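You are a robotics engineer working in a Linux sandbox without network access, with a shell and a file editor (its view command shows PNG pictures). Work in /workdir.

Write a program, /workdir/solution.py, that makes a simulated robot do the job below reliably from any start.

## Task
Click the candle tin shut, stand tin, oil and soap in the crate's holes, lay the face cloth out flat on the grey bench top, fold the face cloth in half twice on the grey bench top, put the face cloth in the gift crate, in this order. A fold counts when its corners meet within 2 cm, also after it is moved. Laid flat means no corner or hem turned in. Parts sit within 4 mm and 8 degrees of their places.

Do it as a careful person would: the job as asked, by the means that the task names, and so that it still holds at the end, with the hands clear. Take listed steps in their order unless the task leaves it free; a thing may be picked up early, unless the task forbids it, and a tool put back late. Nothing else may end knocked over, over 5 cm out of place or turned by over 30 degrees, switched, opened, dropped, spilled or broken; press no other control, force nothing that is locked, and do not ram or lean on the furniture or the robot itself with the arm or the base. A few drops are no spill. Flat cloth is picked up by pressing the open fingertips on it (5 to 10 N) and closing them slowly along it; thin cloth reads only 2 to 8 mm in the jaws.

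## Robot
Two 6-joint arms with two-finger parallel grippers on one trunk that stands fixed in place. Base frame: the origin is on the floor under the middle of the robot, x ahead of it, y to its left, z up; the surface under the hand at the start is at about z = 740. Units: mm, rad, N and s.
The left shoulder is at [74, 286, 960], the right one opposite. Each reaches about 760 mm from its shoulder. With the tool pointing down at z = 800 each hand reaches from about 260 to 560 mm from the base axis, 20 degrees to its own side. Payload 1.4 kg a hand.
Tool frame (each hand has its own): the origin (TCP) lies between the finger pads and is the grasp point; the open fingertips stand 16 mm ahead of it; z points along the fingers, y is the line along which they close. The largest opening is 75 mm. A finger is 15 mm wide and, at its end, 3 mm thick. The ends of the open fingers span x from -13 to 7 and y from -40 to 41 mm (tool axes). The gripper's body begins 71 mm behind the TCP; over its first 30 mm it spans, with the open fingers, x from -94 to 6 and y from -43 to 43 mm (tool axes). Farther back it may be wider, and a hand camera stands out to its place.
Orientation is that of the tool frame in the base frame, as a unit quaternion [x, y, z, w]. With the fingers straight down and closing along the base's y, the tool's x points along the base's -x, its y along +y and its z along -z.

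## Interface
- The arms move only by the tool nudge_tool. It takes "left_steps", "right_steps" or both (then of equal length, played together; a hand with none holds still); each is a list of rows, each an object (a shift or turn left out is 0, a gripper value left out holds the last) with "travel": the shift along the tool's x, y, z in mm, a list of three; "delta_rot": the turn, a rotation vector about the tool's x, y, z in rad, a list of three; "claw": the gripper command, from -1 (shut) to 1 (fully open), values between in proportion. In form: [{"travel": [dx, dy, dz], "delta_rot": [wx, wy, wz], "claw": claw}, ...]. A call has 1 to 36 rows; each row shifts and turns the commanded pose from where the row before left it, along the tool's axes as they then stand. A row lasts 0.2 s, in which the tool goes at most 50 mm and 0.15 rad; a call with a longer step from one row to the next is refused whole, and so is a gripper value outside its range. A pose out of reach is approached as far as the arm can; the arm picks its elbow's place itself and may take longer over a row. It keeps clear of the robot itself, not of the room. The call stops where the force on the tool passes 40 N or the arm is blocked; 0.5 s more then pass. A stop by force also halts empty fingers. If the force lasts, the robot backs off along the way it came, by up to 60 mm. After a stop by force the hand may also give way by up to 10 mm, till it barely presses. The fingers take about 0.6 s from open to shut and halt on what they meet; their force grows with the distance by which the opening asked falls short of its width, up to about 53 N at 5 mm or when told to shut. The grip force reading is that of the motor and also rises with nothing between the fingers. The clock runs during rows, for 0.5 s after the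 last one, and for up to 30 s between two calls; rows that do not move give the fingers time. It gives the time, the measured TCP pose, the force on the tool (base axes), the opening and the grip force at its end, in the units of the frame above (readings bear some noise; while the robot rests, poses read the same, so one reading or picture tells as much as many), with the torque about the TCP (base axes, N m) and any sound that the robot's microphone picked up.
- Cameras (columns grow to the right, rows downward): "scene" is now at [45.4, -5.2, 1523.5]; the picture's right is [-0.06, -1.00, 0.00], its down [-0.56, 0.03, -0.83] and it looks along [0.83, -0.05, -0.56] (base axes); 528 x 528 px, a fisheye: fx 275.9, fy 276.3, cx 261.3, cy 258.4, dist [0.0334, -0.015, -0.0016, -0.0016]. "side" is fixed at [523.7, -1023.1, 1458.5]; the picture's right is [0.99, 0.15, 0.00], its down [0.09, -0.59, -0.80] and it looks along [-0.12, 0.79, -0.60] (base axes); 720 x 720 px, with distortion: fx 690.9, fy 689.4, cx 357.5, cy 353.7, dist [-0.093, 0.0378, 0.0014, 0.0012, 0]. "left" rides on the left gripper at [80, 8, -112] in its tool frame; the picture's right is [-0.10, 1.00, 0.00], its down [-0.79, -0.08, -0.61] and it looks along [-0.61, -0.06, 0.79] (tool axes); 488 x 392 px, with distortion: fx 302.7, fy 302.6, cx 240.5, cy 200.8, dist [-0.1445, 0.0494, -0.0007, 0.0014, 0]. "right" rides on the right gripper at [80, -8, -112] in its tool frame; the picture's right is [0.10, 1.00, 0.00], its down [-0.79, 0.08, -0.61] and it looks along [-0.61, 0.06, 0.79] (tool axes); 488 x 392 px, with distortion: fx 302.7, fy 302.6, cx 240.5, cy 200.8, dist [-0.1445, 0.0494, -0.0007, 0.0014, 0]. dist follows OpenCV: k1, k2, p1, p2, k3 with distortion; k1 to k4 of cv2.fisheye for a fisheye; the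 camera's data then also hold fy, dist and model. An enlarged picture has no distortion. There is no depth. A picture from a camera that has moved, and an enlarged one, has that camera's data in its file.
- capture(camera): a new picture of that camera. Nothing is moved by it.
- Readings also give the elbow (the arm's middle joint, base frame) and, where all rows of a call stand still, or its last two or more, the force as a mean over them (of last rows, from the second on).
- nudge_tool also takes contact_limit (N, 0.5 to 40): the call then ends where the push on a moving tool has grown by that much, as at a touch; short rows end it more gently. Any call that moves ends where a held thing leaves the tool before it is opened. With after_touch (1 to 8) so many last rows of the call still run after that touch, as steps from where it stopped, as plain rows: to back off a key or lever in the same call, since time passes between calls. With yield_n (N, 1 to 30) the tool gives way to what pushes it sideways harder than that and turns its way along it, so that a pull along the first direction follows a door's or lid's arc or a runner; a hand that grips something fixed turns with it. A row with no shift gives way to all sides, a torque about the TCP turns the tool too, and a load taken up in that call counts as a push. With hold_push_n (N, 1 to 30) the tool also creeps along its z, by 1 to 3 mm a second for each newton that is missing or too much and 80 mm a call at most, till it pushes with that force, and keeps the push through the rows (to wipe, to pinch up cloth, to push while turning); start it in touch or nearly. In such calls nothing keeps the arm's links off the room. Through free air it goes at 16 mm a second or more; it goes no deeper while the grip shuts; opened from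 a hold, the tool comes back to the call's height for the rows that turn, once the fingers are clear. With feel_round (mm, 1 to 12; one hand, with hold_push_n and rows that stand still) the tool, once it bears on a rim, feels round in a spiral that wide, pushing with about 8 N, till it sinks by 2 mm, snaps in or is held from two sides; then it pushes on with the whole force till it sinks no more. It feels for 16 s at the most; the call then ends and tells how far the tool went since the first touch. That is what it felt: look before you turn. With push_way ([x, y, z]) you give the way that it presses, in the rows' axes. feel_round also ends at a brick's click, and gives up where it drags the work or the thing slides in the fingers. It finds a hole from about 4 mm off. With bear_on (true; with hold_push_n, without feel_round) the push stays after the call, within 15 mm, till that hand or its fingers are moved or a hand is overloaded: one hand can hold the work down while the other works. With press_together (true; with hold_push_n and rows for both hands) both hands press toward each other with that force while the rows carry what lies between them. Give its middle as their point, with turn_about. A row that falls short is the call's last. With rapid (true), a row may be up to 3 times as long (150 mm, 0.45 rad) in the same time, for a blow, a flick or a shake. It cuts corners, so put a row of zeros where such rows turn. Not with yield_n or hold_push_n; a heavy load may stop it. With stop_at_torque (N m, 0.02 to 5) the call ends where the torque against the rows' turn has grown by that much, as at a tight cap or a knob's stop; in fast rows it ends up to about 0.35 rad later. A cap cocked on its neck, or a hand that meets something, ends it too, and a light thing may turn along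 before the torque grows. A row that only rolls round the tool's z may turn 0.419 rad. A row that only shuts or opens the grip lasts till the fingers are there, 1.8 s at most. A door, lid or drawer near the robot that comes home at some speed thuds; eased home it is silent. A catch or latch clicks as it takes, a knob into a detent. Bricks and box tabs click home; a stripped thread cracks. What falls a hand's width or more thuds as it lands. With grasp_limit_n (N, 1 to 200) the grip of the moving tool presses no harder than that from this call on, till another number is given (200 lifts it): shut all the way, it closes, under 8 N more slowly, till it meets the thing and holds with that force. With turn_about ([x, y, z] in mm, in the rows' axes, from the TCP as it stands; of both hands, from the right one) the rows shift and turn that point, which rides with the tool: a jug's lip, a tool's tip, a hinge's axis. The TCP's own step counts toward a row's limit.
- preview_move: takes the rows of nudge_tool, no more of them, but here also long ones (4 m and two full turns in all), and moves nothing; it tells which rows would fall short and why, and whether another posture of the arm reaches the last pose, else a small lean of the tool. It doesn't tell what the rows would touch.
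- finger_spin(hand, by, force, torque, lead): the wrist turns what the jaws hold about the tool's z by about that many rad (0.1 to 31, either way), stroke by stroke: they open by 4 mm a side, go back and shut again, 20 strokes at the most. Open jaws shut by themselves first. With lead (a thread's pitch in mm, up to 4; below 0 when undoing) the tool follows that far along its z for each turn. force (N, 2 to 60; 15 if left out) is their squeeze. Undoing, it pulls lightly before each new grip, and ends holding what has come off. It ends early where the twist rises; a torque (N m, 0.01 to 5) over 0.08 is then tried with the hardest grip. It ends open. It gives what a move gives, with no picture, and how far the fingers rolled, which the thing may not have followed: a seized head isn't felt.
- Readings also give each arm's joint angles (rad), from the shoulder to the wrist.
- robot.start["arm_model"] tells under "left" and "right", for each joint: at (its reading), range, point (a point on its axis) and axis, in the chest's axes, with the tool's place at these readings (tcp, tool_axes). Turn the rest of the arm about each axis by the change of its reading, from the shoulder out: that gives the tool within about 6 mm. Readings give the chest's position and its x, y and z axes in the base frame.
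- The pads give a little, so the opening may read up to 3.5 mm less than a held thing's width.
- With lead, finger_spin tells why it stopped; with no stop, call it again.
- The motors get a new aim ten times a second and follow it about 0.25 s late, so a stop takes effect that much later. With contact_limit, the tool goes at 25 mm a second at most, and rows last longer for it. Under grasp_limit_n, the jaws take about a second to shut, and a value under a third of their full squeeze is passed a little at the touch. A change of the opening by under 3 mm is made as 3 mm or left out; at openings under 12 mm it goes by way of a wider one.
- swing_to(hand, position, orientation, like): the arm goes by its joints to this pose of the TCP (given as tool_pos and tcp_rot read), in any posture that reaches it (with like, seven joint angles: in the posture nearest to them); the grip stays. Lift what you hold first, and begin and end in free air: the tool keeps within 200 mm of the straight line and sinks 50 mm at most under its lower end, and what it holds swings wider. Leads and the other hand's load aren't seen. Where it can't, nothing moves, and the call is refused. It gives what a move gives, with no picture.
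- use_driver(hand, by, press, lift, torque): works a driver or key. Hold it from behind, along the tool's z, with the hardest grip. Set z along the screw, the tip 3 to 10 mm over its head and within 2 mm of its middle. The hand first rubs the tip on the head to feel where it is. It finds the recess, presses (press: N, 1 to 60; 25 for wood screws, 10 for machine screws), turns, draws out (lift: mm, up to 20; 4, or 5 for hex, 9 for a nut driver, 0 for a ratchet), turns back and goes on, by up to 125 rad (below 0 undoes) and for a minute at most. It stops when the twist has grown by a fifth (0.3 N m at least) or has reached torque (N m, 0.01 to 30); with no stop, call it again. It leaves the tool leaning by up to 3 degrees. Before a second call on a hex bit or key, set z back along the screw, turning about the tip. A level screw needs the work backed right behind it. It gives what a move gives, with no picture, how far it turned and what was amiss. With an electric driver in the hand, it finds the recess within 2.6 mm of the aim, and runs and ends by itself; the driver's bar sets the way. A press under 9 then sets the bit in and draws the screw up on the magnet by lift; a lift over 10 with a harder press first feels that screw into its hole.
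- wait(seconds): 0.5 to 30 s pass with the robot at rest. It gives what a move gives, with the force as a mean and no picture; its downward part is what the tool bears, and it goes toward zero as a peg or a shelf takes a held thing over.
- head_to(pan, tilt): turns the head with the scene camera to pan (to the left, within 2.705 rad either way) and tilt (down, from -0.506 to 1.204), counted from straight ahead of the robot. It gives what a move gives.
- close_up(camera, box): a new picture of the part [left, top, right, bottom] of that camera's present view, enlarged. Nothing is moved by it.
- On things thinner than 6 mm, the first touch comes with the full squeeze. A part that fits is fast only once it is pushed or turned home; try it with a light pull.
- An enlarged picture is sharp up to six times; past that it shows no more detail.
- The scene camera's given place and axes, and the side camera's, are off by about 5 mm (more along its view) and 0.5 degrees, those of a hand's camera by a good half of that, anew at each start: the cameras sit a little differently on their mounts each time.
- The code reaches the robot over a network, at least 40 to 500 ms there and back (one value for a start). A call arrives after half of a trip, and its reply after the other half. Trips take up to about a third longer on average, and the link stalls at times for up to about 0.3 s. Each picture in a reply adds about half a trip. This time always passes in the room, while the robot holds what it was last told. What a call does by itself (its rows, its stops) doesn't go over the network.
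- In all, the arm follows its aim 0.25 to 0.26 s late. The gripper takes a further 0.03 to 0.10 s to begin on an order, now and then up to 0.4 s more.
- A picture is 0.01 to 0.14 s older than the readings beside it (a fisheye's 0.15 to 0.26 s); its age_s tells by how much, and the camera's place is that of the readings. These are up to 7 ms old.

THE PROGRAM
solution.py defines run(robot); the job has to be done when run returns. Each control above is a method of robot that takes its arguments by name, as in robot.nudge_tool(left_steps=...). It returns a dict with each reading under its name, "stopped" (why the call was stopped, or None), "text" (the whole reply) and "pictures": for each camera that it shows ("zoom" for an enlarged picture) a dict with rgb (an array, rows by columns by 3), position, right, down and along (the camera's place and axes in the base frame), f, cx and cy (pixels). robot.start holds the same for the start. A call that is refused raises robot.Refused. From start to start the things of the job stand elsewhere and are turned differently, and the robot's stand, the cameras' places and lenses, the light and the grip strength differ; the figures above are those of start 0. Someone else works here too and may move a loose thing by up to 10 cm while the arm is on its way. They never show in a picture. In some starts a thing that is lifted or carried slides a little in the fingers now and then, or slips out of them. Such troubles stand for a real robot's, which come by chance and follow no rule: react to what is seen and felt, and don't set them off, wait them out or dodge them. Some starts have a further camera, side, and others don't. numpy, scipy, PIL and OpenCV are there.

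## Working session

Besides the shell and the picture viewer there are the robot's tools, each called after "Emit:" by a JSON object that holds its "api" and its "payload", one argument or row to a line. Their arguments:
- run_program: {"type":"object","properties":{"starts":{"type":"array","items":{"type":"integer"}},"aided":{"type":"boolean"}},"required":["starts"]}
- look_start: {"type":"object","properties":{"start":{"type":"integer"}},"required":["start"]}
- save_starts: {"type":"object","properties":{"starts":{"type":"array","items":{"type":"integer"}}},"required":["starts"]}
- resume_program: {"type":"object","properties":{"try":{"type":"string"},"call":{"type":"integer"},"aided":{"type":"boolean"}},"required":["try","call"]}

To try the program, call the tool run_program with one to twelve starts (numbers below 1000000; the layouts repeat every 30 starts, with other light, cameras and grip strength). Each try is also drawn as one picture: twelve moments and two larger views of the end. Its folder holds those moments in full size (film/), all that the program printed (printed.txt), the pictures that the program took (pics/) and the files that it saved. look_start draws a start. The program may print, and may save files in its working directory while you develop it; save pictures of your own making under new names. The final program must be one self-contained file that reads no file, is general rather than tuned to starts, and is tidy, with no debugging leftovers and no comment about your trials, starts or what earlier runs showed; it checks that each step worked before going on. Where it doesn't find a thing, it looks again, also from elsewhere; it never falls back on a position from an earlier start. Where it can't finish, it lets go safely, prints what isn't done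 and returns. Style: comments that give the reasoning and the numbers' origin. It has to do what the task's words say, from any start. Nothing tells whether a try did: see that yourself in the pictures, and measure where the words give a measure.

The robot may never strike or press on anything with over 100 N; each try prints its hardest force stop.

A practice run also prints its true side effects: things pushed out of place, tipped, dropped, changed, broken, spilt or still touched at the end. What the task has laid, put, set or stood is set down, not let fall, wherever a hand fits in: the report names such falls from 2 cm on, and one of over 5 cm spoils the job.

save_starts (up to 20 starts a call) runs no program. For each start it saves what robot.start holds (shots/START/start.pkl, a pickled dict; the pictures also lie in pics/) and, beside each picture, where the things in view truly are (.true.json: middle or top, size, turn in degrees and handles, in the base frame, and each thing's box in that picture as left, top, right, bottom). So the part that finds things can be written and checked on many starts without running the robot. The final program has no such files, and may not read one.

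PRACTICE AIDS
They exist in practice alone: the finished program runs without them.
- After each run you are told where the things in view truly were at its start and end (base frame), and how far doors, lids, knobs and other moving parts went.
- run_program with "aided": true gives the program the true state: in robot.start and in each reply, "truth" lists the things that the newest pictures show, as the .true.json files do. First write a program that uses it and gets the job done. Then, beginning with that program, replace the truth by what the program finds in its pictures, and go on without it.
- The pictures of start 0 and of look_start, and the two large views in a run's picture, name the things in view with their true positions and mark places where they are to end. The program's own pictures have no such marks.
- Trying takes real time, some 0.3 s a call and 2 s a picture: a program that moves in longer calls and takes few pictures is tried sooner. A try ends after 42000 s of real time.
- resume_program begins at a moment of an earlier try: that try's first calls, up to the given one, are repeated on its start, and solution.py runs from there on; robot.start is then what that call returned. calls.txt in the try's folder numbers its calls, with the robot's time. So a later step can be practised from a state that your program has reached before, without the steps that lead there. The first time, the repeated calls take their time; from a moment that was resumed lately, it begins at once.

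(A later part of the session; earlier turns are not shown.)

```bash
cd /workdir; cat src/15_things.py src/45_finding.py src/52_crate.py
```

```text
# ------------------------------------------------------------------ things

def ring(radius, z, at=(0, 0), n=48):
    return at_height(at + radius * heading(np.arange(n) * 2 * np.pi / n), z)


def rectangle(half_x, half_y, z, at=(0, 0)):
    return at_height(at + np.array([(-1, -1), (1, -1), (1, 1), (-1, 1)]) * (half_x, half_y), z)


def rounded_cube(size, r):
    grid = np.stack(np.meshgrid(*[(0, 0.4, 1)] * 3), -1).reshape(-1, 3)[1:]
    corner = size / 2 - r + r * unit(grid)
    return np.vstack([corner * (a, b, c) for a in (-1, 1) for b in (-1, 1) for c in (-1, 1)]) + UP * size / 2


def along_loop(corners, spacing):
    """Evenly spaced points on a closed polygon, and its direction at each."""
    sides = np.roll(corners, -1, 0) - corners
    ends = np.cumsum(norm(sides))
    n = max(int(ends[-1] / spacing), 8)
    at = (np.arange(n) + 0.5) * ends[-1] / n
    i = np.searchsorted(ends, at)
    return corners[i] + sides[i] - unit(sides[i]) * (ends[i] - at)[:, None], unit(sides[i])


class Thing:
    """A rigid thing; its frame is at the middle of its foot. `hulls` are its convex pieces, which
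    make its outline in a picture, and `lines` the closed edges that may show within that outline."""

    def __init__(self, name, colour, hulls, lines=(), square=False, glass=False):
        self.name, self.colour, self.hulls, self.lines = name, colour, hulls, lines
        self.square, self.glass = square, glass
        corners = np.vstack(hulls)
        self.radius, self.height = corners[:, 0].max(), corners[:, 2].max()
        self.middle = UP * self.height / 2

    def bodies(self, T):
        return [apply(T, hull) for hull in self.hulls]

    def solids(self, T):
        r = self.radius
        if self.square:
            return [solid(T, (-r, r), (-r, r), (0, self.height))]
        if lean_of(T) > 0.6:
            return [solid(standing(T[:2, 3], bearing(T[:2, 2]), T[2, 3]), (0, self.height), (-r, r), (-r, r))]
        return [solid(T, z=(0, self.height), radius=r)]

    def spheres(self):
        reach = self.radius * (1.3 if self.square else 1.0) - 3
        centres = np.vstack([ring(reach, z, n=12) for z in (3, self.height / 2, self.height - 3)])
        return np.c_[centres, np.full(len(centres), 3.0)]


class Crate(Thing):
    """The crate's x points from the cloth's bay to the block with the holes."""
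    X, Y, RIM, WALL, FLOOR = 142.0, 102.0, 40.0, 6.0, 5.0
    BLOCK_X, BLOCK_TOP = 60.0, 22.0

    def __init__(self):
        x, y, w, top = self.X, self.Y, self.WALL, self.BLOCK_TOP
        block = rectangle((x - w - self.BLOCK_X) / 2, y - w, top, ((x - w + self.BLOCK_X) / 2, 0))
        lines = [rectangle(x, y, self.RIM), rectangle(x - w, y - w, self.RIM), block,
                 ring(27.75, top, HOLES["tin"]), ring(14.75, top, HOLES["oil"]),
                 rectangle(17.8, 17.8, top, HOLES["soap"])]
        super().__init__("crate", "wood", [np.vstack([rectangle(x, y, 0), lines[0]])], lines)

    def solids(self, T):
        x, y, w, high = self.X, self.Y, self.WALL, (0, self.RIM)
        return [solid(T, (-x, x), (-y, y), (0, self.FLOOR)),
                solid(T, (self.BLOCK_X, x), (-y, y), (0, self.BLOCK_TOP)),
                solid(T, (-x, w - x), (-y, y), high), solid(T, (x - w, x), (-y, y), high),
                solid(T, (-x, x), (-y, w - y), high), solid(T, (-x, x), (y - w, y), high)]


# All sizes, and the holes' places in the crate's frame, were measured in enlarged pictures.
# The holes leave 0.75 mm all round each thing.
HOLES = {"tin": np.array([98.0, 60.0]), "oil": np.array([98.0, -7.0]), "soap": np.array([98.0, -66.0])}
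CRATE = Crate()
BAY = np.array([(CRATE.BLOCK_X - CRATE.X + CRATE.WALL) / 2, 0.0, CRATE.FLOOR])
LID_SEAT = 40.0                     # the height of the lid's rim on the shut tin
TIN_BODY = np.vstack([ring(26.1, 0), ring(26.85, 0.8), ring(26.85, 40.3)])
LID_SKIN = np.vstack([ring(27.7, 0), ring(27.7, 12.1), ring(26.8, 13.0)])
LID = Thing("lid", "copper", [LID_SKIN])
OPEN_TIN = Thing("open tin", "copper", [TIN_BODY, np.vstack([ring(25.8, 40), ring(25.8, 49.5)])], [ring(23.85, 50)])
TIN = Thing("tin", "copper", [TIN_BODY, LID_SKIN + UP * LID_SEAT])
OIL = Thing("oil", "blue", [np.vstack([ring(12.8, 0), ring(13.8, 1), ring(13.8, 51), ring(8.3, 60)]),
                            np.vstack([ring(9.65, 62), ring(9.65, 75.1), ring(8.8, 76)])], glass=True)
SOAP = Thing("soap", "green", [rounded_cube(34, 2.1)], square=True)
BENCH = np.array([265.0, 540.0])    # half its depth and length; its frame's x points to the wall
BENCH_TOP = Thing("bench", "grey", [rectangle(*BENCH, 0)])


# ------------------------------------------------- finding the small things
LYING = pose(0 * UP, turn(1, np.pi / 2))
TURNED = np.array([15, 15, 0, 0, 0, 0.3])       # how a cube of unknown turn may be off
PLACED = np.array([4, 4, 3, 0.015, 0.015, 0.03])        # how a known thing may be off for a hand's camera


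def evidence_for(rig, view, thing):
    """+1 where a pixel has the thing's colour, -1 on the bare bench, 0 where it tells nothing."""
    found, per_mm = view.mask(thing.colour), view.focal[0] / (view.eye[2] - TABLE)
    if thing.colour == "copper":        # the crate's wood and the floor are of much the same colour
        crate = grown(view.silhouette(CRATE.bodies(rig.places[CRATE])), 2)
        found = np.where(crate, view.mask("dark copper"), found & view.over_bench(8))
    if thing in (OPEN_TIN, TIN, OIL):   # wax, labels and the bottle's cap
        trim = view.mask("cream") & view.over_bench(0) | view.mask("black") & (thing is OIL)
        found = found | (trim & grown(found, 25 * per_mm))
    others = [body for other, T in rig.places.items() if other is not thing and other.colour == thing.colour
              for body in other.bodies(T)]
    return 1.0 * (found & view.over_bench(60) & ~view.silhouette(others)) - view.mask("grey")


def postures(thing, xy, tipped=False):
    """The ways in which a thing may rest with its middle over xy."""
    if tipped:
        return [standing(xy, yaw, TABLE + thing.radius) @ LYING @ pose(-thing.middle) for yaw in np.arange(16) * np.pi / 8]
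    return [standing(xy, yaw) for yaw in ((0, 0.52, -0.52) if thing.square else (0,))]


def locate(rig, view, thing, guesses, reach, height=0.0):
    """The fit of a thing that rests within `reach` mm of one of the guesses, or None. Close up, its
    size also tells its height, which may seem off by `height` mm."""
    evidence = evidence_for(rig, view, thing)
    T, score = max((slide_onto(view, evidence, thing, T, reach) for T in guesses), key=lambda found: found[1])
    if score < 0.4:
        log("locate", thing.name, fmt(T), "score", score)  #D
        return None
    spread = (0, 15, 15, 0.3, 0, 0) if lean_of(T) > 0.6 else TURNED if thing.square else LEVEL
    spread = np.add(spread, height * np.r_[abs(T[2, :3]), 0, 0, 0])
    fit = fit_edges(view, thing, T, spread, rig.things(but=[thing]), evidence, 8)
    log("locate", thing.name, fmt(fit.T), "score", score, "share", fit.share)  #D
    merit = (fit.share + score) / 2
    return fit._replace(share=merit) if fit.share > 0.27 and merit > 0.52 else None


def sightings(rig, view, thing):
    """The middles of the largest patches of a thing's colour that are no other thing's."""
    found, _ = blobs(cv2.morphologyEx(np.uint8(evidence_for(rig, view, thing) > 0), cv2.MORPH_OPEN, np.ones((2, 2))))
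    spots = [(area, view.on_level(centre, TABLE + thing.height / 2)) for area, centre, _ in found[:4]]
    return [spot for area, spot in spots if area > 0.5 * (thing.radius * view.scale(spot)) ** 2]


def identify(rig, view, zoom, wanted):
    """Looks closely, by `zoom`, at each patch of the wanted things' colours and notes what it is.
    A thing counts as tipped over only if that fits clearly better."""
    for thing in wanted:
        for spot in [] if thing in rig.places else sightings(rig, view, thing):
            kinds = [kind for kind in wanted if kind.colour == thing.colour and kind not in rig.places]
            if not kinds or distance(spot, rig.things(but=[CRATE])) < 10:
                continue
            close = zoom(spot, 85)
            fits = []
            for kind, tipped in product(kinds, (False, True)):
                if not tipped or kind in (TIN, OIL) and max([0] + [merit for merit, _, _ in fits]) < 0.75:
                    fit = locate(rig, close, kind, postures(kind, spot, tipped), 35)
                    fits += [(fit.share - 0.1 * tipped, kind, fit.T)] if fit else []
            if fits:
                _, kind, T = max(fits, key=lambda found: found[0])
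                rig.places[kind] = T


def lookouts(rig, points):
    """Yields hands and poses from which the most of the points not yet seen show above the fingers."""
    rng, n, choices = np.random.default_rng(3), 1500, []
    for arm in rig.arms:
        way = rng.uniform(-1.2, 1.2, n)
        tcp = at_height(arm_base(arm.side)[:2] + rng.uniform(180, 520, (n, 1)) * heading(way), TABLE + rng.uniform(150, 280, n))
        T = pose(tcp, tool(way + rng.uniform(-1.9, 1.9, n), rng.uniform(-0.3, 0.3, n)))
        T = T[arm.slack(T) > 0.15]
        T = T[rig.room(arm, T, WIDE_OPEN, rig.other(arm).rest) > 35]
        local = apply(inv(T @ arm.mount), points)
        across, down = local[..., 0] / local[..., 2], local[..., 1] / local[..., 2]
        choices += zip([arm] * len(T), T, (abs(across) < 0.65) & (down > -0.52) & (down < 0) & (local[..., 2] > 0))
    unseen = np.ones(len(points), bool)
    for _ in range(6):
        arm, T, seen = max(choices, key=lambda choice: (choice[2] & unseen).sum())
        if (seen & unseen).any():
            unseen &= ~seen
            yield arm, T


def still_there(rig, view, thing):
    """Whether a thing is where it was; one that the view doesn't show is taken to be."""
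    T = rig.places[thing]
    corners = np.vstack(thing.bodies(T))
    if view.hidden(corners[::5], OWN_BODY + rig.things(but=[thing, CRATE])).mean() > 0.3:
        return True
    found, score = slide_onto(view, evidence_for(rig, view, thing), thing, T, 12)
    return score > 0.3 and norm((found - T)[:3, 3]) < 10


def track_crate(rig):
    """Notes where the crate now stands; what stands in its holes goes with it."""
    old = rig.places[CRATE]
    seated = [thing for thing in (TIN, OIL, SOAP) if is_seated(rig, thing)]
    kept = {thing: inv(old) @ rig.places.pop(thing) for thing in seated}
    try:
        view = rig.close_view(old[:3, 3], 230)
        evidence, contents = wood_evidence(view, 40), [s for thing, T in kept.items() for s in thing.solids(old @ T)]
        fit = fit_edges(view, CRATE, old, LEVEL, rig.things(but=[CRATE]) + contents + rig.cloth, evidence, 8)
        if fit.share < 0.6:
            fit = find_crate(rig, near=old)[0]
        rig.places[CRATE] = standing(fit.T[:2, 3], yaw_of(fit.T))
        log("crate", fmt(fit.T), fit.share, "moved", (fit.T - old)[:2, 3])  #D
    finally:
        rig.places.update({thing: rig.places[CRATE] @ T for thing, T in kept.items()})


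def seat_of(rig, thing):
    return rig.places[CRATE] @ pose(at_height(HOLES[thing.name], CRATE.FLOOR))


def is_seated(rig, thing):
    return thing.name in HOLES and thing in rig.places and norm((rig.places[thing] - seat_of(rig, thing))[:3, 3]) < 0.5


def shows_in_hole(rig, thing):
    """Whether the head sees a thing standing in its hole. Its share of matching edges and half
    that of its colour come to over 0.7 for a filled hole, and to under 0.57 for an empty one."""
    seat = seat_of(rig, thing)
    view = rig.close_view(seat[:3, 3], 200)
    colour = slide_onto(view, evidence_for(rig, view, thing), thing, seat, 6)[1]
    fit = fit_edges(view, thing, seat, PLACED / 2, rig.things(but=[thing]), None, 3)
    log("in hole", thing.name, fit.share, colour)  #D
    return fit.share + colour / 2 > 0.6 and norm((fit.T - seat)[:3, 3]) < 6


def look_round(rig, wanted):
    """Brings the places of the crate and of the wanted things up to date, since someone may have
    moved them. What the head cannot see, the hands look for. Gives the things that are not found."""
    rig.park()
    rig.note(rig.robot.wait(seconds=0.5))
    track_crate(rig)
    view = rig.overview()
    rig.cloth = Outline(view).solids()
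    for thing in wanted:
        if thing in rig.places and not is_seated(rig, thing) and not still_there(rig, view, thing):
            del rig.places[thing]
    identify(rig, view, rig.close_view, wanted)
    rig.places.update({thing: seat_of(rig, thing) for thing in wanted
                       if thing.name in HOLES and thing not in rig.places and shows_in_hole(rig, thing)})
    if set(wanted) - set(rig.places):
        grid = np.stack(np.meshgrid(*[np.arange(30 - half, half - 20, 40) for half in BENCH]), -1).reshape(-1, 2)
        points = apply(rig.bench, at_height(grid, 5))
        points = points[np.min([norm(points - arm_base(side)) for side in (1, -1)], 0) < 780]
        sight = points + np.linspace(0.03, 0.3, 20)[:, None, None] * (view.eye - points)
        behind = distance(sight, OWN_BODY + rig.things() + rig.cloth).min(0) < 30
        for arm, T in lookouts(rig, points[behind]):
            rig.travel({arm: T, rig.other(arm): rig.other(arm).rest}, WIDE_OPEN)
            identify(rig, rig.hand_view(arm), lambda spot, half: rig.hand_close_view(arm, spot, half), wanted)
            if not set(wanted) - set(rig.places):
                break
    return [thing for thing in wanted if thing not in rig.places]


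# ------------------------------------------------------- sliding the crate
# Where the crate's holes or bay are out of reach, or it stands where the cloth is to be folded, a
# hand pinches its wall and slides it over the bench. At the end it is slid back.
WALL_OPENING = 19.0

Drag = namedtuple("Drag", "arm grip path blocking cost")


def wall_grips():
    """TCP poses in the crate's frame with the jaws across a wall and the fingertips above the block."""
    x, y = CRATE.X - CRATE.WALL / 2, CRATE.Y - CRATE.WALL / 2
    spots = [((along * x, side * y), 0.0) for side in (1, -1) for along in (-0.8, -0.4, 0, 0.35, 0.78)]
    spots += [((side * x, along * y), np.pi / 2) for side in (1, -1) for along in (-0.72, -0.35, 0, 0.35, 0.72)]
    grips = [(at_height(xy, CRATE.BLOCK_TOP + 3), tool(line + way, tilt))
             for xy, line in spots for way in (0, np.pi) for tilt in (0, 0.3, 0.55, 0.75, 0.9)]
    return np.array([pose(tips - FINGERTIP * R[:, 2] + 6 * abs(R[2, 0]) * UP, R) for tips, R in grips])


def swept(path):
    return [solid(T, (-CRATE.X, CRATE.X), (-CRATE.Y, CRATE.Y), (-10, 100)) for T in path]


def overhang(rig, crates):
    """How far the crate, at each of these poses, stands out beyond the bench's edges."""
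    return (abs(apply(inv(rig.bench) @ crates, CRATE.hulls[0][:4])[..., :2]) - BENCH).max((-1, -2))


def cloth_points(rig):
    return np.array([at_height((x, y) + turn(2, yaw)[:2, :2] @ p, TABLE + 10) for x, y, yaw, a, b, *_ in rig.cloth
                     for p in along_loop(rectangle(a, b, 0)[:, :2], 25)[0]]).reshape(-1, 3)


def plan_drag(rig, goals, costs):
    """The cheapest straight slide of the crate to one of the goals, or None. Loose things that it
    would meet cost extra, as they have to be moved first; cloth on the bench must not be met."""
    crate, grips = rig.places[CRATE], wall_grips()
    loose = [thing for thing in rig.places if thing is not CRATE and not is_seated(rig, thing)]
    cloth = cloth_points(rig)
    cloth = cloth[:0] if len(cloth) and distance(cloth.mean(0), swept([crate])) < 0 else cloth
    costs = costs + norm((goals - crate)[:, :3, 3]) / 500 + swerve(crate, goals) / 2
    costs = np.where(overhang(rig, goals) < max(overhang(rig, crate), -12) + 2, costs, np.inf)
    # A grip near the line through the crate's middle has the least twist to bear.
    tilts = np.arcsin(norm(grips[:, :2, 2]))
    choices = {}
    for arm in rig.arms:
        within = np.nonzero(np.minimum(arm.slack(crate @ grips), arm.slack(backed(crate @ grips, 25, 30))) > 0.04)[0]
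        room = rig.room(arm, crate @ grips[within], WALL_OPENING, rig.other(arm).rest,
                        rig.things() + rig.cloth + [rig.wall()]) if len(within) else np.zeros(0)
        choices[arm] = within[room > 1.5]
    best = Drag(None, None, None, None, np.inf)
    for goal, cost in sorted(zip(goals, costs), key=lambda pair: pair[1])[:400]:
        if cost >= best.cost:
            break
        path = np.concatenate([crate[None], between(crate, goal, int(rows_needed(crate, goal, 30)) + 2)])

        def met(points, radius):
            return distance(points, swept(path[1:])) < np.minimum(distance(points, swept(path[:1])) - 2, radius + 25)

        blocking = [thing for thing in loose if met(apply(rig.places[thing], thing.middle), 1.3 * thing.radius)]
        for arm, ks in choices.items() if not met(cloth, 0).any() else ():
            lever = abs(cross2(grips[ks, :2, 3], unit((inv(crate) @ goal)[:2, 3])))
            slack = arm.slack(path[:, None] @ grips[ks]).min(0)
            total = cost + 0.8 * len(blocking) + 0.5 * tilts[ks] + lever / 300 + np.where(slack > 0.04, 0, np.inf)
            solids = rig.things(but=[thing for thing in rig.places if thing not in loose or thing in blocking])
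            for k in np.argsort(total)[:4]:
                if total[k] < best.cost and rig.room(arm, path @ grips[ks[k]], WALL_OPENING, rig.other(arm).rest,
                                                     solids + [rig.wall()]).min() > 8:
                    best = Drag(arm, grips[ks[k]], path, blocking, total[k])
    return best if best.arm else None


def nearby_crates(rig):
    """Poses that the crate might be slid to, clear of the robot's shoulder plate above the bench."""
    rng, crate, n = np.random.default_rng(4), rig.places[CRATE], 8000
    size = rng.uniform(0.15, 1, n)
    crates = pose(crate[:3, 3] + at_height(rng.normal(0, 190, (n, 2)) * size[:, None], 0),
                  turn(2, yaw_of(crate) + rng.uniform(-1.3, 1.3, n) * size))
    rim = at_height(along_loop(CRATE.lines[0], 50)[0], 120)
    return crates[(distance(apply(crates, rim), OWN_BODY).min(-1) > 45) & (overhang(rig, crates) < 30)]


def slide_crate(rig, goals, costs):
    """Slides the crate to the best of the goals; if a loose thing is in the way, moves that instead."""
    drag = plan_drag(rig, goals, costs)
    if drag is None:
        raise NoWay("the crate cannot be slid to a better place")
    if drag.blocking:
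        return move_thing(rig, drag.blocking[0], rig.places[drag.blocking[0]][:3, 3], swept(drag.path))
    arm, crate = drag.arm, rig.places[CRATE]
    log("drag", arm.name, fmt(crate @ drag.grip), fmt(crate), "->", fmt(drag.path[-1]), drag.cost)  #D
    T = crate @ drag.grip
    rig.travel({arm: backed(T, 25, 30), rig.other(arm): rig.other(arm).rest}, WALL_OPENING)
    view = rig.hand_view(arm)
    if fit_edges(view, CRATE, crate, PLACED, rig.things(but=[CRATE]) + rig.cloth, None, 4).share < 0.35:
        raise Trouble("the crate is not where it was")
    rig.crate_home = crate if rig.crate_home is None else rig.crate_home
    seated = [thing for thing in (TIN, OIL, SOAP) if is_seated(rig, thing)]
    try:
        rig.move({arm: backed(T, 8, 14)}, 20)
        if settle(rig, arm, T, contact_limit=8):
            raise Trouble("the fingers met something at the crate's wall")
        rig.still([arm], [-1, None], grasp_limit_n=200)
        log("wall", arm.opening, arm.force)  #D
        if not 1.5 < arm.opening < CRATE.WALL + 3:
            raise Trouble("the crate's wall is not in the fingers")
        hold = inv(crate) @ arm.T
        rig.move({arm: drag.path[1:] @ hold}, 16)
        rig.move({arm: drag.path[-1] @ hold}, 16)
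        log("dragged", arm.opening, arm.force, fmt(arm.T @ inv(hold)))  #D
        rig.places[CRATE] = standing((arm.T @ inv(hold))[:2, 3], yaw_of(arm.T @ inv(hold)))
        rig.places.update({thing: seat_of(rig, thing) for thing in seated})
    finally:
        rig.still([arm], [claw_for(WALL_OPENING), None])
        rig.move({arm: [backed(arm.T, 8, 18), backed(arm.T, 25, 35)]}, 15)


def beyond_reach(crates, points, reach):
    """By how much points of the crate, at each of its poses, are farther than `reach` from both arms."""
    spots = apply(crates, at_height(points, 0))[..., :2]
    return np.maximum(np.min([norm(spots - arm_base(side)[:2]) for side in (1, -1)], 0) - reach, 0).sum(-1)


def restore_crate(rig):
    """Slides the crate back to well within the 5 cm and 30 degrees allowed."""
    for _ in range(7):
        with rig.attempt():
            look_round(rig, [])
            home, crate = rig.crate_home, rig.places[CRATE]
            if norm((crate - home)[:3, 3]) < 25 and swerve(home, crate) < 0.25:
                return
            goals = np.concatenate([between(crate, home, 30)[15:], nearby_crates(rig)])
            slide_crate(rig, goals, norm((goals - home)[:, :3, 3]) / 25 + 4 * swerve(home, goals))
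    raise Trouble("the crate is not back in its place")
```

```bash
cd /workdir; for s in 95 66; do echo "=== $s"; grep -v "^ *locate" runs/037_start$s/log.txt | cut -c1-200 | head -45; done
```

```text
=== 95
   6.9 adjust: cost 0.09 of 42
  14.5 sight left [ 302.4  167.7 1102.3] [-89.4  38.   19.7] crate [ 495.7 -376.8  705.7] [166.4   2.8] 0.81 [1. 1.]
  14.5 adjust: cost 2.92 of 54
  18.3 sight left [373.1 -88.7 994.3] [-96.7  44.3  21.5] crate [ 520.3 -390.5  748.8] [166.3   0.4] 0.85 [1. 1.]
  18.3 adjust: cost 6.56 of 66
  21.2 sight left [ 317.2 -107.5 1118.4] [-65.7  41.5  10.2] crate [ 519.7 -393.   739. ] [166.1   0.1] 0.91 [1. 1.]
  21.2 adjust: cost 7.87 of 78
  24.9 sight left [ 145.3   93.1 1115.7] [-78.   32.2  -2.5] crate [ 513.4 -398.2  737.5] [165.8   0.2] 0.82 [0. 0.]
  24.9 adjust: cost 9.98 of 84
  28.6 sight left [ 144.3   61.  1086.3] [-20.9  34.9  -8.9] crate [ 517.  -395.3  740.6] [166.    0.1] 0.83 [1. 1.]
  28.6 adjust: cost 10.43 of 96
  37.7 sight right [ 202.8 -556.9 1058.7] [ 34.2  38.3 -22.2] crate [ 506.1 -403.1  739.6] [166.8   1.4] 0.88 [1. 1.]
  37.7 adjust: cost 17.02 of 108
  41.2 sight right [ 392.6 -442.3 1119.4] [ 28.3  20.  -19.1] crate [ 517.8 -395.2  741.2] [165.6   0.5] 0.97 [1. 0.]
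  41.2 adjust: cost 18.01 of 117
  44.6 sight right [ 336.3 -408.4  935.9] [21.7 38.4 -7. ] crate [ 513.1 -392.7  740.8] [165.9   0.2] 0.91 [1. 1.]
  44.6 adjust: cost 19.61 of 129
  48.1 sight right [ 294.3 -270.8 1006.5] [-29.3  31.   18.3] crate [ 513.4 -392.9  739.7] [166.    0.1] 0.91 [1. 1.]
  48.1 adjust: cost 20.46 of 141
  51.4 sight right [ 302.7 -155.1 1020.4] [-64.2  27.   20.2] crate [ 513.6 -395.8  739.1] [165.9   0.2] 0.86 [0. 1.]
  51.4 adjust: cost 21.71 of 150
  56.0 crate [ 514.9 -393.6  740. ] [166.1   0. ] 0.89 moved [0.3 0.1]
  56.0 CHECKPOINT cal call 41
  58.8 crate [ 514.9 -393.5  740. ] [166.1   0. ] 0.90 moved [0. 0.]
  58.8 locate oil [ 290.8 -381.3  740. ] [-0.  0.] score 0.83 share 0.40
  58.8 locate oil [ 279.8 -377.1  753.8] [-42.4  90.   -0.9] score 0.48 share 0.11
  58.8 locate soap [ 297.7 -466.8  740. ] [14.7  0. ] score 1.01 share 0.63
  58.8 locate open tin [ 269.  -239.5  740. ] [2. 0.] score 1.15 share 0.43
  58.8 locate lid [ 270.6 -240.1  740. ] [0.9 0. ] score 0.58 share 0.14
  58.8 locate lid [ 224.6 -453.7  740. ] [-1.8  0. ] score 1.11 share 0.72
  58.8 transfer lid right [ 224.6 -453.7  758.5] [-91.8   0.    0. ] -> [ 269.  -239.5  798.5] [2. 0. 0.] 0.13
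  64.8 locate lid [ 220.5 -456.   741.8] [-2.3  0. ] score 1.10 share 0.70
  72.1 gripped lid 0.00 off [-0.2 -0.2 -0.4] [0.7 0.3 0.2]
  75.5 trouble the lid is not squarely in the fingers
  79.0 crate [ 514.9 -393.5  740. ] [166.1   0. ] 0.90 moved [-0. -0.]
  79.0 locate lid [ 236.6 -378.5  740. ] [2.3 0. ] score 1.09 share 0.71
  79.0 trouble no hand can move the lid
  82.7 crate [ 514.9 -393.5  740. ] [166.1   0. ] 0.90 moved [0. 0.]
  85.5 CLOTH area 0.29 sides [244. 106. 179.  97.] true 0.29 [102. 154. 237.  35.] 803.00
  85.5 carry [('right', [180.0, 0.0])] [ 307.1 -136.5  740. ] [128.5   0. ] -> [505.6 -97.2 740. ] [116.3   0. ] 0.47 rows 67
 101.1 pinch 0 36.00 right [ 305.2 -133.   758.6] [-51.5  -1.1  -0.4] off [-2.2  3.6  2.6] w 4.40 [-0.7 -1.1  7.8]
 126.6 crate [ 514.9 -393.5  740. ] [166.1   0. ] 0.89 moved [0. 0.]
 126.6 trouble no hand can move the lid
 129.8 crate [ 514.9 -393.5  740. ] [166.1   0. ] 0.90 moved [0. 0.]
 132.8 CLOTH area 0.48 sides [187. 298.  56. 336.] true 0.47 [128. 251. 131. 206.] 775.00
=== 66
   6.4 adjust: cost 0.92 of 42
  13.2 sight left [ 303.2  168.4 1100.8] [-89.7  37.7  19.9] crate [ 521.6 -357.4  723.4] [-62.4   2.3] 0.91 [1. 1.]
  13.2 adjust: cost 2.36 of 54
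  16.1 sight left [ 445.4  -14.9 1069.2] [-105.5   24.9   19.6] crate [ 504.4 -379.1  743.9] [-62.5   0.5] 0.90 [1. 1.]
  16.1 adjust: cost 3.59 of 66
  18.6 sight left [376.6 -76.7 981.7] [-76.2  43.5  14.7] crate [ 504.1 -377.9  743.1] [-62.7   0.4] 0.90 [1. 1.]
  18.6 adjust: cost 5.03 of 78
  21.2 sight left [ 272.3 -105.9 1108.4] [-34.7  29.6 -16.5] crate [ 503.  -376.9  739.2] [-62.8   0.1] 0.91 [1. 0.]
  21.2 adjust: cost 5.48 of 87
  23.9 sight left [ 142.2   65.8 1087.9] [-20.7  34.9  -8.4] crate [ 504.  -375.6  737.6] [-62.8   0.4] 0.87 [1. 1.]
  23.9 adjust: cost 6.87 of 99
  32.2 sight right [ 262.4 -590.  1065.1] [ 36.   35.2 -18.5] crate [ 515.8 -368.1  739.7] [-62.9   0.4] 0.85 [1. 1.]
  32.2 adjust: cost 10.93 of 111
  35.3 sight right [ 261.2 -466.4 1052.3] [-10.2  37.2   1.2] crate [ 505.7 -380.4  740. ] [-63.1   0.3] 0.88 [1. 1.]
  35.3 adjust: cost 12.43 of 123
  38.6 sight right [ 373.2 -432.7 1065.3] [ 37.9   5.6 -19.6] crate [ 503.4 -376.4  736.7] [-63.    0.2] 0.93 [0. 1.]
  38.6 adjust: cost 14.47 of 132
  42.2 sight right [ 334.2 -304.   977.5] [-28.7  35.4  14.7] crate [ 504.3 -375.   740.6] [-63.    0.3] 0.88 [1. 1.]
  42.2 adjust: cost 15.35 of 144
  44.4 sight right [ 323.6 -170.5 1030.6] [-19.8  41.1  -8.1] crate [ 503.  -378.2  740.7] [-63.2   0.1] 0.92 [1. 1.]
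  44.4 adjust: cost 16.30 of 156
  48.0 crate [ 503.6 -376.9  740. ] [-62.9   0. ] 0.94 moved [0. 0.]
  48.0 CHECKPOINT cal call 41
  50.0 crate [ 503.7 -376.8  740. ] [-62.9   0. ] 0.94 moved [0.1 0.1]
  50.0 locate oil [ 211.5 -227.4  740. ] [0. 0.] score 0.62 share 0.45
  50.0 locate oil [ 231.5 -249.2  753.8] [-45.  90. 180.] score 0.38
  50.0 locate soap [ 311.2 -267.6  740. ] [1.8 0. ] score 1.18 share 0.57
  50.0 locate open tin [ 254.8 -477.5  740. ] [-0.  0.] score 1.16 share 0.47
  50.0 locate lid [ 255.9 -478.5  740. ] [-2.  0.] score 0.77 share 0.32
  50.0 locate lid [ 226.1 -576.5  740. ] [0.4 0. ] score 1.04 share 0.59
  50.0 transfer lid right [ 226.1 -576.5  758.5] [ 0.4  0.  -0. ] -> [ 254.8 -477.5  798.5] [-0.  0.  0.] 0.00
  55.3 locate lid [ 221.3 -577.2  741.2] [0.5 0. ] score 1.16 share 0.76
  60.7 gripped lid 54.70 off [-0.4  1.  -0.8] [ 1.4 -0.4  3.5]
  62.1 hold lid 0.78 shift [-2.1 -0.2  0.3] lean 0.55 [0.1 0.1 0.3]
  63.8 hold lid 0.79 shift [ 0.2 -0.3 -0.2] lean 0.20 [0.2 0.1 0.4]
  63.8 locate open tin [ 251.  -477.3  737.5] [0. 0.] score 1.11 share 0.50
  63.8 seat open tin 0.80 shift [-3.7  0.1 -2.5] [0.1 0. ]
  73.1 entered lid 4 [ 0.3  6.5 -6.1] [ 1.8 -2.4  4.3] 0.69 [-0.8  1.   3.2]
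  75.7 pushed 11 [-0.2 -0.2 -0.9] [ 2.8 -1.  11.7] 
  78.4 pushed 19 [ 0.2  0.1 -1.8] [ 1.9 -0.9 21.4] snap
  80.4 pushed 1.00 [ 0.1 -0.2  1.7] [ 1.4 -0.6  1.7] snap
  87.3 crate [ 503.5 -376.9  740. ] [-62.9   0. ] 0.94 moved [-0.2 -0.1]
  87.3 transfer tin right [ 251.5 -477.5  795.1] [-0.  24.1  0. ] -> [ 598.5 -435.8  800.1] [-17.9  24.1   0. ] 0.42
  91.3 locate tin [ 256.5 -480.1  741.4] [1. 0.] score 1.14 share 0.66
  97.1 gripped tin 54.70 off [ 0.   0.3 -0.4] [ 0.3 -0.2  0.4]
```

```bash
cd /workdir; for s in 62 85; do echo "=== $s"; grep -v "^ *locate" runs/037_start$s/log.txt | cut -c1-200 | head -75; done
```

```text
=== 62
   6.1 adjust: cost 0.05 of 42
  13.1 sight left [ 561.1  208.3 1051. ] [-87.   35.7  18.1] crate [ 555.6 -141.1  754.8] [-102.8    4. ] 0.91 [0. 1.]
  13.1 adjust: cost 1.94 of 51
  16.4 sight left [ 300.5  250.1 1098.9] [-91.1  33.9  21.1] crate [ 536.8 -138.9  739.8] [-101.7    0.2] 0.90 [1. 1.]
  16.4 adjust: cost 4.58 of 63
  19.7 sight left [ 433.6   -2.2 1040.8] [-57.7  28.8  13.8] crate [ 540.  -145.3  742.1] [-101.5    0.5] 0.96 [1. 1.]
  19.7 adjust: cost 5.75 of 75
  23.4 sight left [ 164.7  103.7 1098.5] [-52.6  42.1   7.5] crate [ 537.9 -143.6  741.4] [-101.6    0.1] 0.89 [1. 1.]
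  23.4 adjust: cost 6.63 of 87
  27.2 sight left [ 236.7 -104.  1080. ] [ 24.9  34.5 -22.2] crate [ 535.3 -141.8  739.4] [-101.5    0.4] 0.94 [1. 1.]
  27.2 adjust: cost 8.08 of 99
  37.2 sight right [ 363.4 -453.1 1092. ] [ 48.7  37.9 -17.2] crate [ 562.  -177.6  746. ] [-99.2   7.9] 0.87 [1. 1.]
  37.2 adjust: cost 11.45 of 111
  40.5 sight right [ 278.9 -257.7 1063.8] [20.3 37.3  9. ] crate [ 532.9 -137.6  742.8] [-102.     0.8] 0.95 [1. 1.]
  40.5 adjust: cost 14.24 of 123
  43.4 sight right [ 464.2 -168.4  988.4] [15.8 25.   1.1] crate [ 530.4 -144.7  739.8] [-102.1    0.3] 0.96 [1. 0.]
  43.4 adjust: cost 15.51 of 132
  46.2 sight right [ 264.2 -148.  1026.4] [ 24.5  39.6 -13.5] crate [ 531.8 -144.6  742.4] [-102.3    0.3] 0.92 [1. 1.]
  46.2 adjust: cost 18.17 of 144
  49.9 sight right [301.  -44.6 973.3] [-47.7  27.2  12.3] crate [ 527.  -143.4  738.4] [-101.9    0.8] 0.94 [0. 1.]
  49.9 adjust: cost 22.28 of 153
  54.9 crate [ 531.3 -144.5  740. ] [-102.    0.] 0.96 moved [-0.2 -0.2]
  54.9 CHECKPOINT cal call 41
  57.3 crate [ 531.3 -144.5  740. ] [-102.    0.] 0.95 moved [ 0. -0.]
  57.3 locate oil [370.5 160.3 740. ] [-0.2  0. ] score 0.72 share 0.61
  57.3 locate oil [364.9 193.  753.8] [ 122.1   90.  -173.3] score 0.84 share 0.28
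  57.3 locate soap [ 345.2 -210.7  740. ] [-11.4   0. ] score 1.01 share 0.69
  57.3 locate open tin [270.4 132.1 740. ] [-0.  0.] score 1.16 share 0.65
  57.3 locate lid [271.7 132.8 740. ] [-0.1  0. ] score 0.55 share 0.19
  57.3 locate lid [340.2 -45.3 740. ] [0.6 0. ] score 1.16 share 0.77
  57.3 transfer lid left [340.2 -45.3 758.5] [ 0.6  0.  -0. ] -> [270.4 132.1 798.5] [-0.  0. -0.] 0.00
  65.5 locate lid [335.5 -44.6 741.5] [0.5 0. ] score 1.17 share 0.68
  70.9 gripped lid 55.10 off [-0.   0.6 -0.8] [ 0.  -0.6  1.4]
  72.4 hold lid 0.74 shift [-0.9 -0.1 -0. ] lean 0.29 [0.1 0.1 0.3]
  74.6 hold lid 0.81 shift [ 0.2  0.4 -0.3] lean 1.04 [0.2 0.1 0.3]
  74.6 locate open tin [265.8 133.  737.5] [0.8 0. ] score 1.12 share 0.40
  74.6 seat open tin 0.76 shift [-4.6  0.9 -2.5] [0.9 0. ]
  84.3 entered lid 4 [ 0.4  6.9 -5.7] [ 2.2 -2.   4.5] 0.91 [0.7 0.1 5.9]
  87.0 pushed 11 [-0.1  0.5 -1.8] [ 1.6 -0.8 12.4] snap
  89.1 pushed 1.00 [-1.  -0.1  1.1] [-0.2  0.9  2.9] snap
  96.5 crate [ 531.3 -144.5  740. ] [-102.    0.] 0.96 moved [-0.  0.]
  96.5 transfer tin right [268.8 130.5 795.1] [45.  17.2 -0. ] -> [ 568.5 -250.9  800.1] [-57.   17.2   0. ] 0.34
 103.0 locate tin [272.2 133.7 745.3] [-0.7  0. ] score 1.08 share 0.50
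 108.5 gripped tin 55.10 off [ 1.6  0.  -1.2] [-0.1 -1.4  0.2]
 110.0 hold tin 0.62 shift [0.2 1.8 1.5] lean 1.19 [0.1 0.1 0.1]
 114.3 hold tin 0.73 shift [-0.6 -1.2  0.1] lean 0.63 [0.1 0.1 0.1]
 114.3 seat crate 0.96 shift [ 0.8 -2.4 -1.1] [0.3 0.3]
 117.1 seat crate 0.97 shift [-2.2 -4.8 -1.9] [0.  0.4]
 117.1   aim [-0.1 -1.9 -1.4] -1.91
 118.6 seat crate 0.97 shift [-2.1 -4.6 -1.8] [-0.   0.4]
 118.6   aim [ 0.3  0.4 -0.2] 0.37
 126.1 entered tin 4 [-2.8  4.1  8.4] [2.1 1.9 0.3] 0.14 [ 1.6 -0.4  2.4]
 129.1 seated tin 0.79 [1.8 3.4 2.8] 1.02
 134.6 crate [ 530.8 -144.4  740. ] [-102.1    0. ] 0.96 moved [-0.5  0.1]
 134.6 transfer oil left [370.5 160.3 792. ] [-120.2    0.     0. ] -> [ 331.6 -100.7  792. ] [-158.7    0.     0. ] 0.85
 142.4 locate oil [357.7 157.4 740.2] [-0.2  0. ] score 0.78 share 0.47
 148.0 gripped oil 26.60 off [-0.3  0.7 -0.4] [ 0.5 -1.2  4.1]
 149.5 hold oil 0.61 shift [-1.  -0.7 -0.6] lean 0.42 [1.2 0.4 1.6]
 152.3 hold oil 0.52 shift [-0.6 -0.3  0.1] lean 0.46 [1.2 0.4 1.6]
 157.0 pushed 2.00 [-0.1  0.6 -7.7] [-2.   4.   1.5] snap
 168.3 crate [ 531.  -144.2  740. ] [-102.1    0. ] 0.95 moved [0.2 0.2]
 168.3 locate oil [337.7 -99.4 740. ] [0. 0.] score 0.73 share 0.51
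 168.3 locate oil [324.2 -91.8 753.8] [157.5  90.  180. ] score 0.28
 168.3 transfer oil right [337.7 -99.4 792. ] [ 0. -0. -0.] -> [ 503.7 -238.6  797. ] [-87.1   0.    0. ] 0.00
 173.9 locate oil [334.5 -99.2 740.3] [0.1 0. ] score 0.89 share 0.46
 181.0 gripped oil 26.60 off [-0.1  0.6 -0.8] [-0.6  0.4 -0.3]
 182.5 hold oil 0.37 shift [-0.2  0.   0.4] lean 0.26 [1.3 0.4 1.7]
 186.3 hold oil 0.61 shift [-0.1 -0.5  0.3] lean 0.56 [1.2 0.4 1.6]
 186.3 seat crate 0.94 shift [-4.7 -1.9 -1.9] [0.2 0.4]
 189.4 seat crate 0.90 shift [-4.8 -1.9 -1. ] [0.2 0.8]
 189.4   aim [ 1.3 -0.5  1.1] -0.70
 196.9 entered oil 4 [  0.1   1.  -11.7] [13.9  2.  -1.3] 1.10 [-1.6 -0.1  3. ]
 200.3 seated oil 0.01 [ 0.1 -0.   0. ] 0.81
 200.3 trouble the oil is not seen standing in its hole
 205.7 crate [ 543.  -142.4  740. ] [-100.2    0. ] 0.92 moved [12.   1.8]
=== 85
   6.5 adjust: cost 1.28 of 42
  13.6 sight left [ 493.3  106.  1068.5] [-107.5   40.8   19.5] crate [ 611.7 -375.7  739.1] [-7.2  3.5] 0.81 [1. 1.]
  13.6 adjust: cost 2.69 of 54
  16.3 sight left [ 276.1  127.  1100.9] [-85.3  31.8  22.3] crate [ 597.8 -381.3  743.5] [-6.3  0.3] 0.84 [1. 1.]
  16.3 adjust: cost 4.43 of 66
  19.2 sight left [ 418.1 -100.3  963.7] [-54.   44.3 -20.4] crate [ 596.  -384.7  743.7] [-6.6  0.6] 0.82 [0. 0.]
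  19.2 adjust: cost 6.65 of 72
  21.6 sight left [ 316.1 -107.2 1121. ] [-54.9  40.7   8.9] crate [ 595.9 -380.8  742.1] [-6.5  0.2] 0.88 [1. 1.]
  21.6 adjust: cost 10.73 of 84
  24.1 sight left [ 183.5  -48.8 1064.1] [-25.9  42.3 -14.7] crate [ 591.9 -383.9  740. ] [-6.7  0.5] 0.82 [1. 1.]
  24.1 adjust: cost 13.77 of 96
  32.7 sight right [ 198.7 -473.5 1043.7] [ 25.8  32.  -14.2] crate [ 600.4 -317.3  722.1] [-3.8  4.2] 0.84 [1. 0.]
  32.7 adjust: cost 19.95 of 105
  36.7 sight right [ 512.4 -470.4  910.6] [33.9 41.8 16.7] crate [ 589.6 -378.2  732.5] [-6.7  2.7] 0.86 [1. 1.]
  36.7 adjust: cost 49.89 of 117
  41.6 sight right [ 541.7 -354.8 1025.9] [-64.4  15.   16.9] crate [ 621.5 -390.4  760.1] [-5.8  2.1] 0.91 [1. 0.]
  41.6 adjust: cost 91.19 of 126
  45.0 sight right [ 346.6 -301.6  980.3] [  5.5  36.5 -16.5] crate [ 611.2 -378.4  744.1] [-5.9  1.3] 0.87 [1. 1.]
  45.0 adjust: cost 96.26 of 138
  48.3 sight right [ 410.9 -165.1 1059.5] [-78.3  36.   23. ] crate [ 603.8 -377.4  734.7] [-6.   1.3] 0.89 [1. 1.]
  48.3 adjust: cost 105.87 of 150
  52.5 crate [ 609.6 -377.   740. ] [-6.  0.] 0.87 moved [-0.5 -0.3]
  52.5 CHECKPOINT cal call 41
  54.6 crate [ 609.6 -376.9  740. ] [-6.  0.] 0.88 moved [0.  0.2]
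  54.6 locate oil [ 507.2 -120.6  740. ] [0.2 0. ] score 0.77 share 0.55
  54.6 locate oil [ 543.8 -136.8  753.8] [-67.5  90.  180. ] score 0.84 share 0.00
  54.6 locate soap [ 362.8 -472.9  740. ] [-14.7   0. ] score 1.05 share 0.71
  54.6 locate open tin [ 353.  -214.6  740. ] [-3.3  0. ] score 1.15 share 0.49
  54.6 locate lid [ 354.4 -214.9  740. ] [-1.2  0. ] score 0.64 share 0.19
  54.6 locate lid [ 463.  -196.7  740. ] [-0.  0.] score 1.16 share 0.71
  54.6 transfer lid right [ 463.  -196.7  758.5] [-90.   0.   0.] -> [ 353.  -214.6  798.5] [-3.3  0.   0. ] 0.00
  60.6 locate lid [ 470.  -195.1  746.1] [0. 0.] score 1.08 share 0.71
  65.8 gripped lid 55.30 off [-0.  -1.3  0.1] [1.1 1.2 2.4]
  67.2 hold lid 0.81 shift [ 1.1 -0.1  0.7] lean 1.61 [0.1 0.1 0.3]
  70.6 hold lid 0.84 shift [ 0.1 -0.   0.3] lean 0.68 [0.3 0.1 0.3]
  70.6 locate open tin [ 358.2 -209.8  742.1] [-5.  0.] score 1.18 share 0.44
  70.6 seat open tin 0.81 shift [5.2 4.8 2.1] [-1.7  0. ]
  79.8 entered lid 4 [-0.3  8.4  3.1] [1.7 0.9 2.7] 0.91 [ 1.6 -0.6  4. ]
  82.4 pushed 11 [ 0.3  0.2 -1.3] [ 2.5 -0.2 12. ] 
  85.0 pushed 19 [-0.2  0.1 -1.3] [ 3.6 -1.3 18.8] snap
  87.1 pushed 1.00 [ 1.2 -0.7  1.2] [-1.9 -0.1  2.4] snap
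  93.9 crate [ 587.6 -431.   740. ] [-8.3  0. ] 0.86 moved [-22.  -54.1]
  93.9 transfer soap right [ 362.8 -472.9  776.5] [-14.7  -0.    0. ] -> [ 377.1 -534.3  776.5] [-36.5   0.    0. ] 0.85
 101.2 locate soap [ 362.4 -472.9  744.1] [-14.7   0. ] score 1.10 share 0.86
 106.8 gripped soap 33.20 off [-0.3  1.2 -1. ] [-0.8  0.   0.8]
 108.2 hold soap 0.90 shift [ 0.8 -0.2 -0.8] lean 0.14 [0.1 0.1 0.2]
 109.8 hold soap 0.82 shift [ 0.4 -0.4  0. ] lean 0.37 [0.1 0.1 0.2]
 114.1 pushed 2.00 [-0.6  0.  -5.9] [ 0.6 -0.1  3.3] snap
 120.3 crate [ 587.2 -431.2  740. ] [-8.2  0. ] 0.88 moved [-0.4 -0.2]
 120.3 drag right [ 454.6 -376.9  781. ] [81.8  0.   0. ] [ 587.2 -431.2  740. ] [-8.2  0. ] -> [ 510.  -406.2  740. ] [-18.8   0. ] 1.34
 133.9 wall 5.80 [ 0.6  0.3 -0.5]
 136.9 dragged 5.80 [ 0.9  0.3 -2.2] [ 510.5 -404.5  739.8] [-18.4   0.3]
 145.5 crate [ 509.8 -405.8  740. ] [-17.9   0. ] 0.89 moved [-0.6 -1.3]
 145.5 transfer tin right [ 348.4 -214.3  794.8] [-3.3 30.9  0. ] -> [ 617.4 -381.   799.8] [27.1 30.9  0. ] 0.54
 149.3 locate tin [ 361.6 -209.   742.6] [-3.  0.] score 1.13 share 0.58
 154.6 gripped tin 55.30 off [ 0.1 -1.5 -0.4] [ 0.5 -0.3  2.9]
 156.0 hold tin 0.79 shift [ 0.8 -0.2  0.2] lean 0.53 [0.1 0.1 0.1]
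 158.7 hold tin 0.76 shift [-0.2 -0.7  0.6] lean 0.65 [0.1 0.1 0.1]
 158.7 seat crate 0.88 shift [ 7.1 -5.   9.3] [0.5 1.2]
 161.3 seat crate 0.54 shift [ 0.3 12.3  0.3] [1.4 0.9]
 161.3   aim [-4.9 16.4 -8.7] 15.68
 162.6 seat crate 0.52 shift [ 1.9 15.4  1.2] [2.2 0.8]
 162.6   aim [-4.2  5.6 -4.2] 5.06
 163.8 seat crate 0.51 shift [ 1.8 18.2  1.1] [2.5 0.9]
 163.8   aim [-4.9  4.5 -4.2] 3.88
 171.9 entered tin 4 [ 3.8  7.2 -6.8] [ 5.6  0.6 26.8] 1.98 [-1.3 -1.8  1.7]
 173.6 hold tin 0.77 shift [-3.7 -1.1  0.7] lean 3.14 [0.1 0.1 0.1]
 173.6 seat crate 0.48 shift [11.9 10.6  4.4] [1.6 1.8]
 176.4 seat crate 0.49 shift [-1.7 19.8  1.6] [2.7 1. ]
 176.4   aim [-9.2  9.8 -4.7] 8.75
 177.7 seat crate 0.53 shift [-0.6 20.4  1.4] [2.7 1. ]
 177.7   aim [-9.5  4.2 -3.8] 3.18
 179.0 seat crate 0.53 shift [-0.5 21.3  1.1] [2.7 0.9]
 179.0   aim [-9.9  4.3 -4.4] 3.26
 187.1 entered tin 4 [  6.4   1.  -10.9] [ 4.7  0.1 26.2] 1.68 [ 2.8 -2.2  2.2]
```

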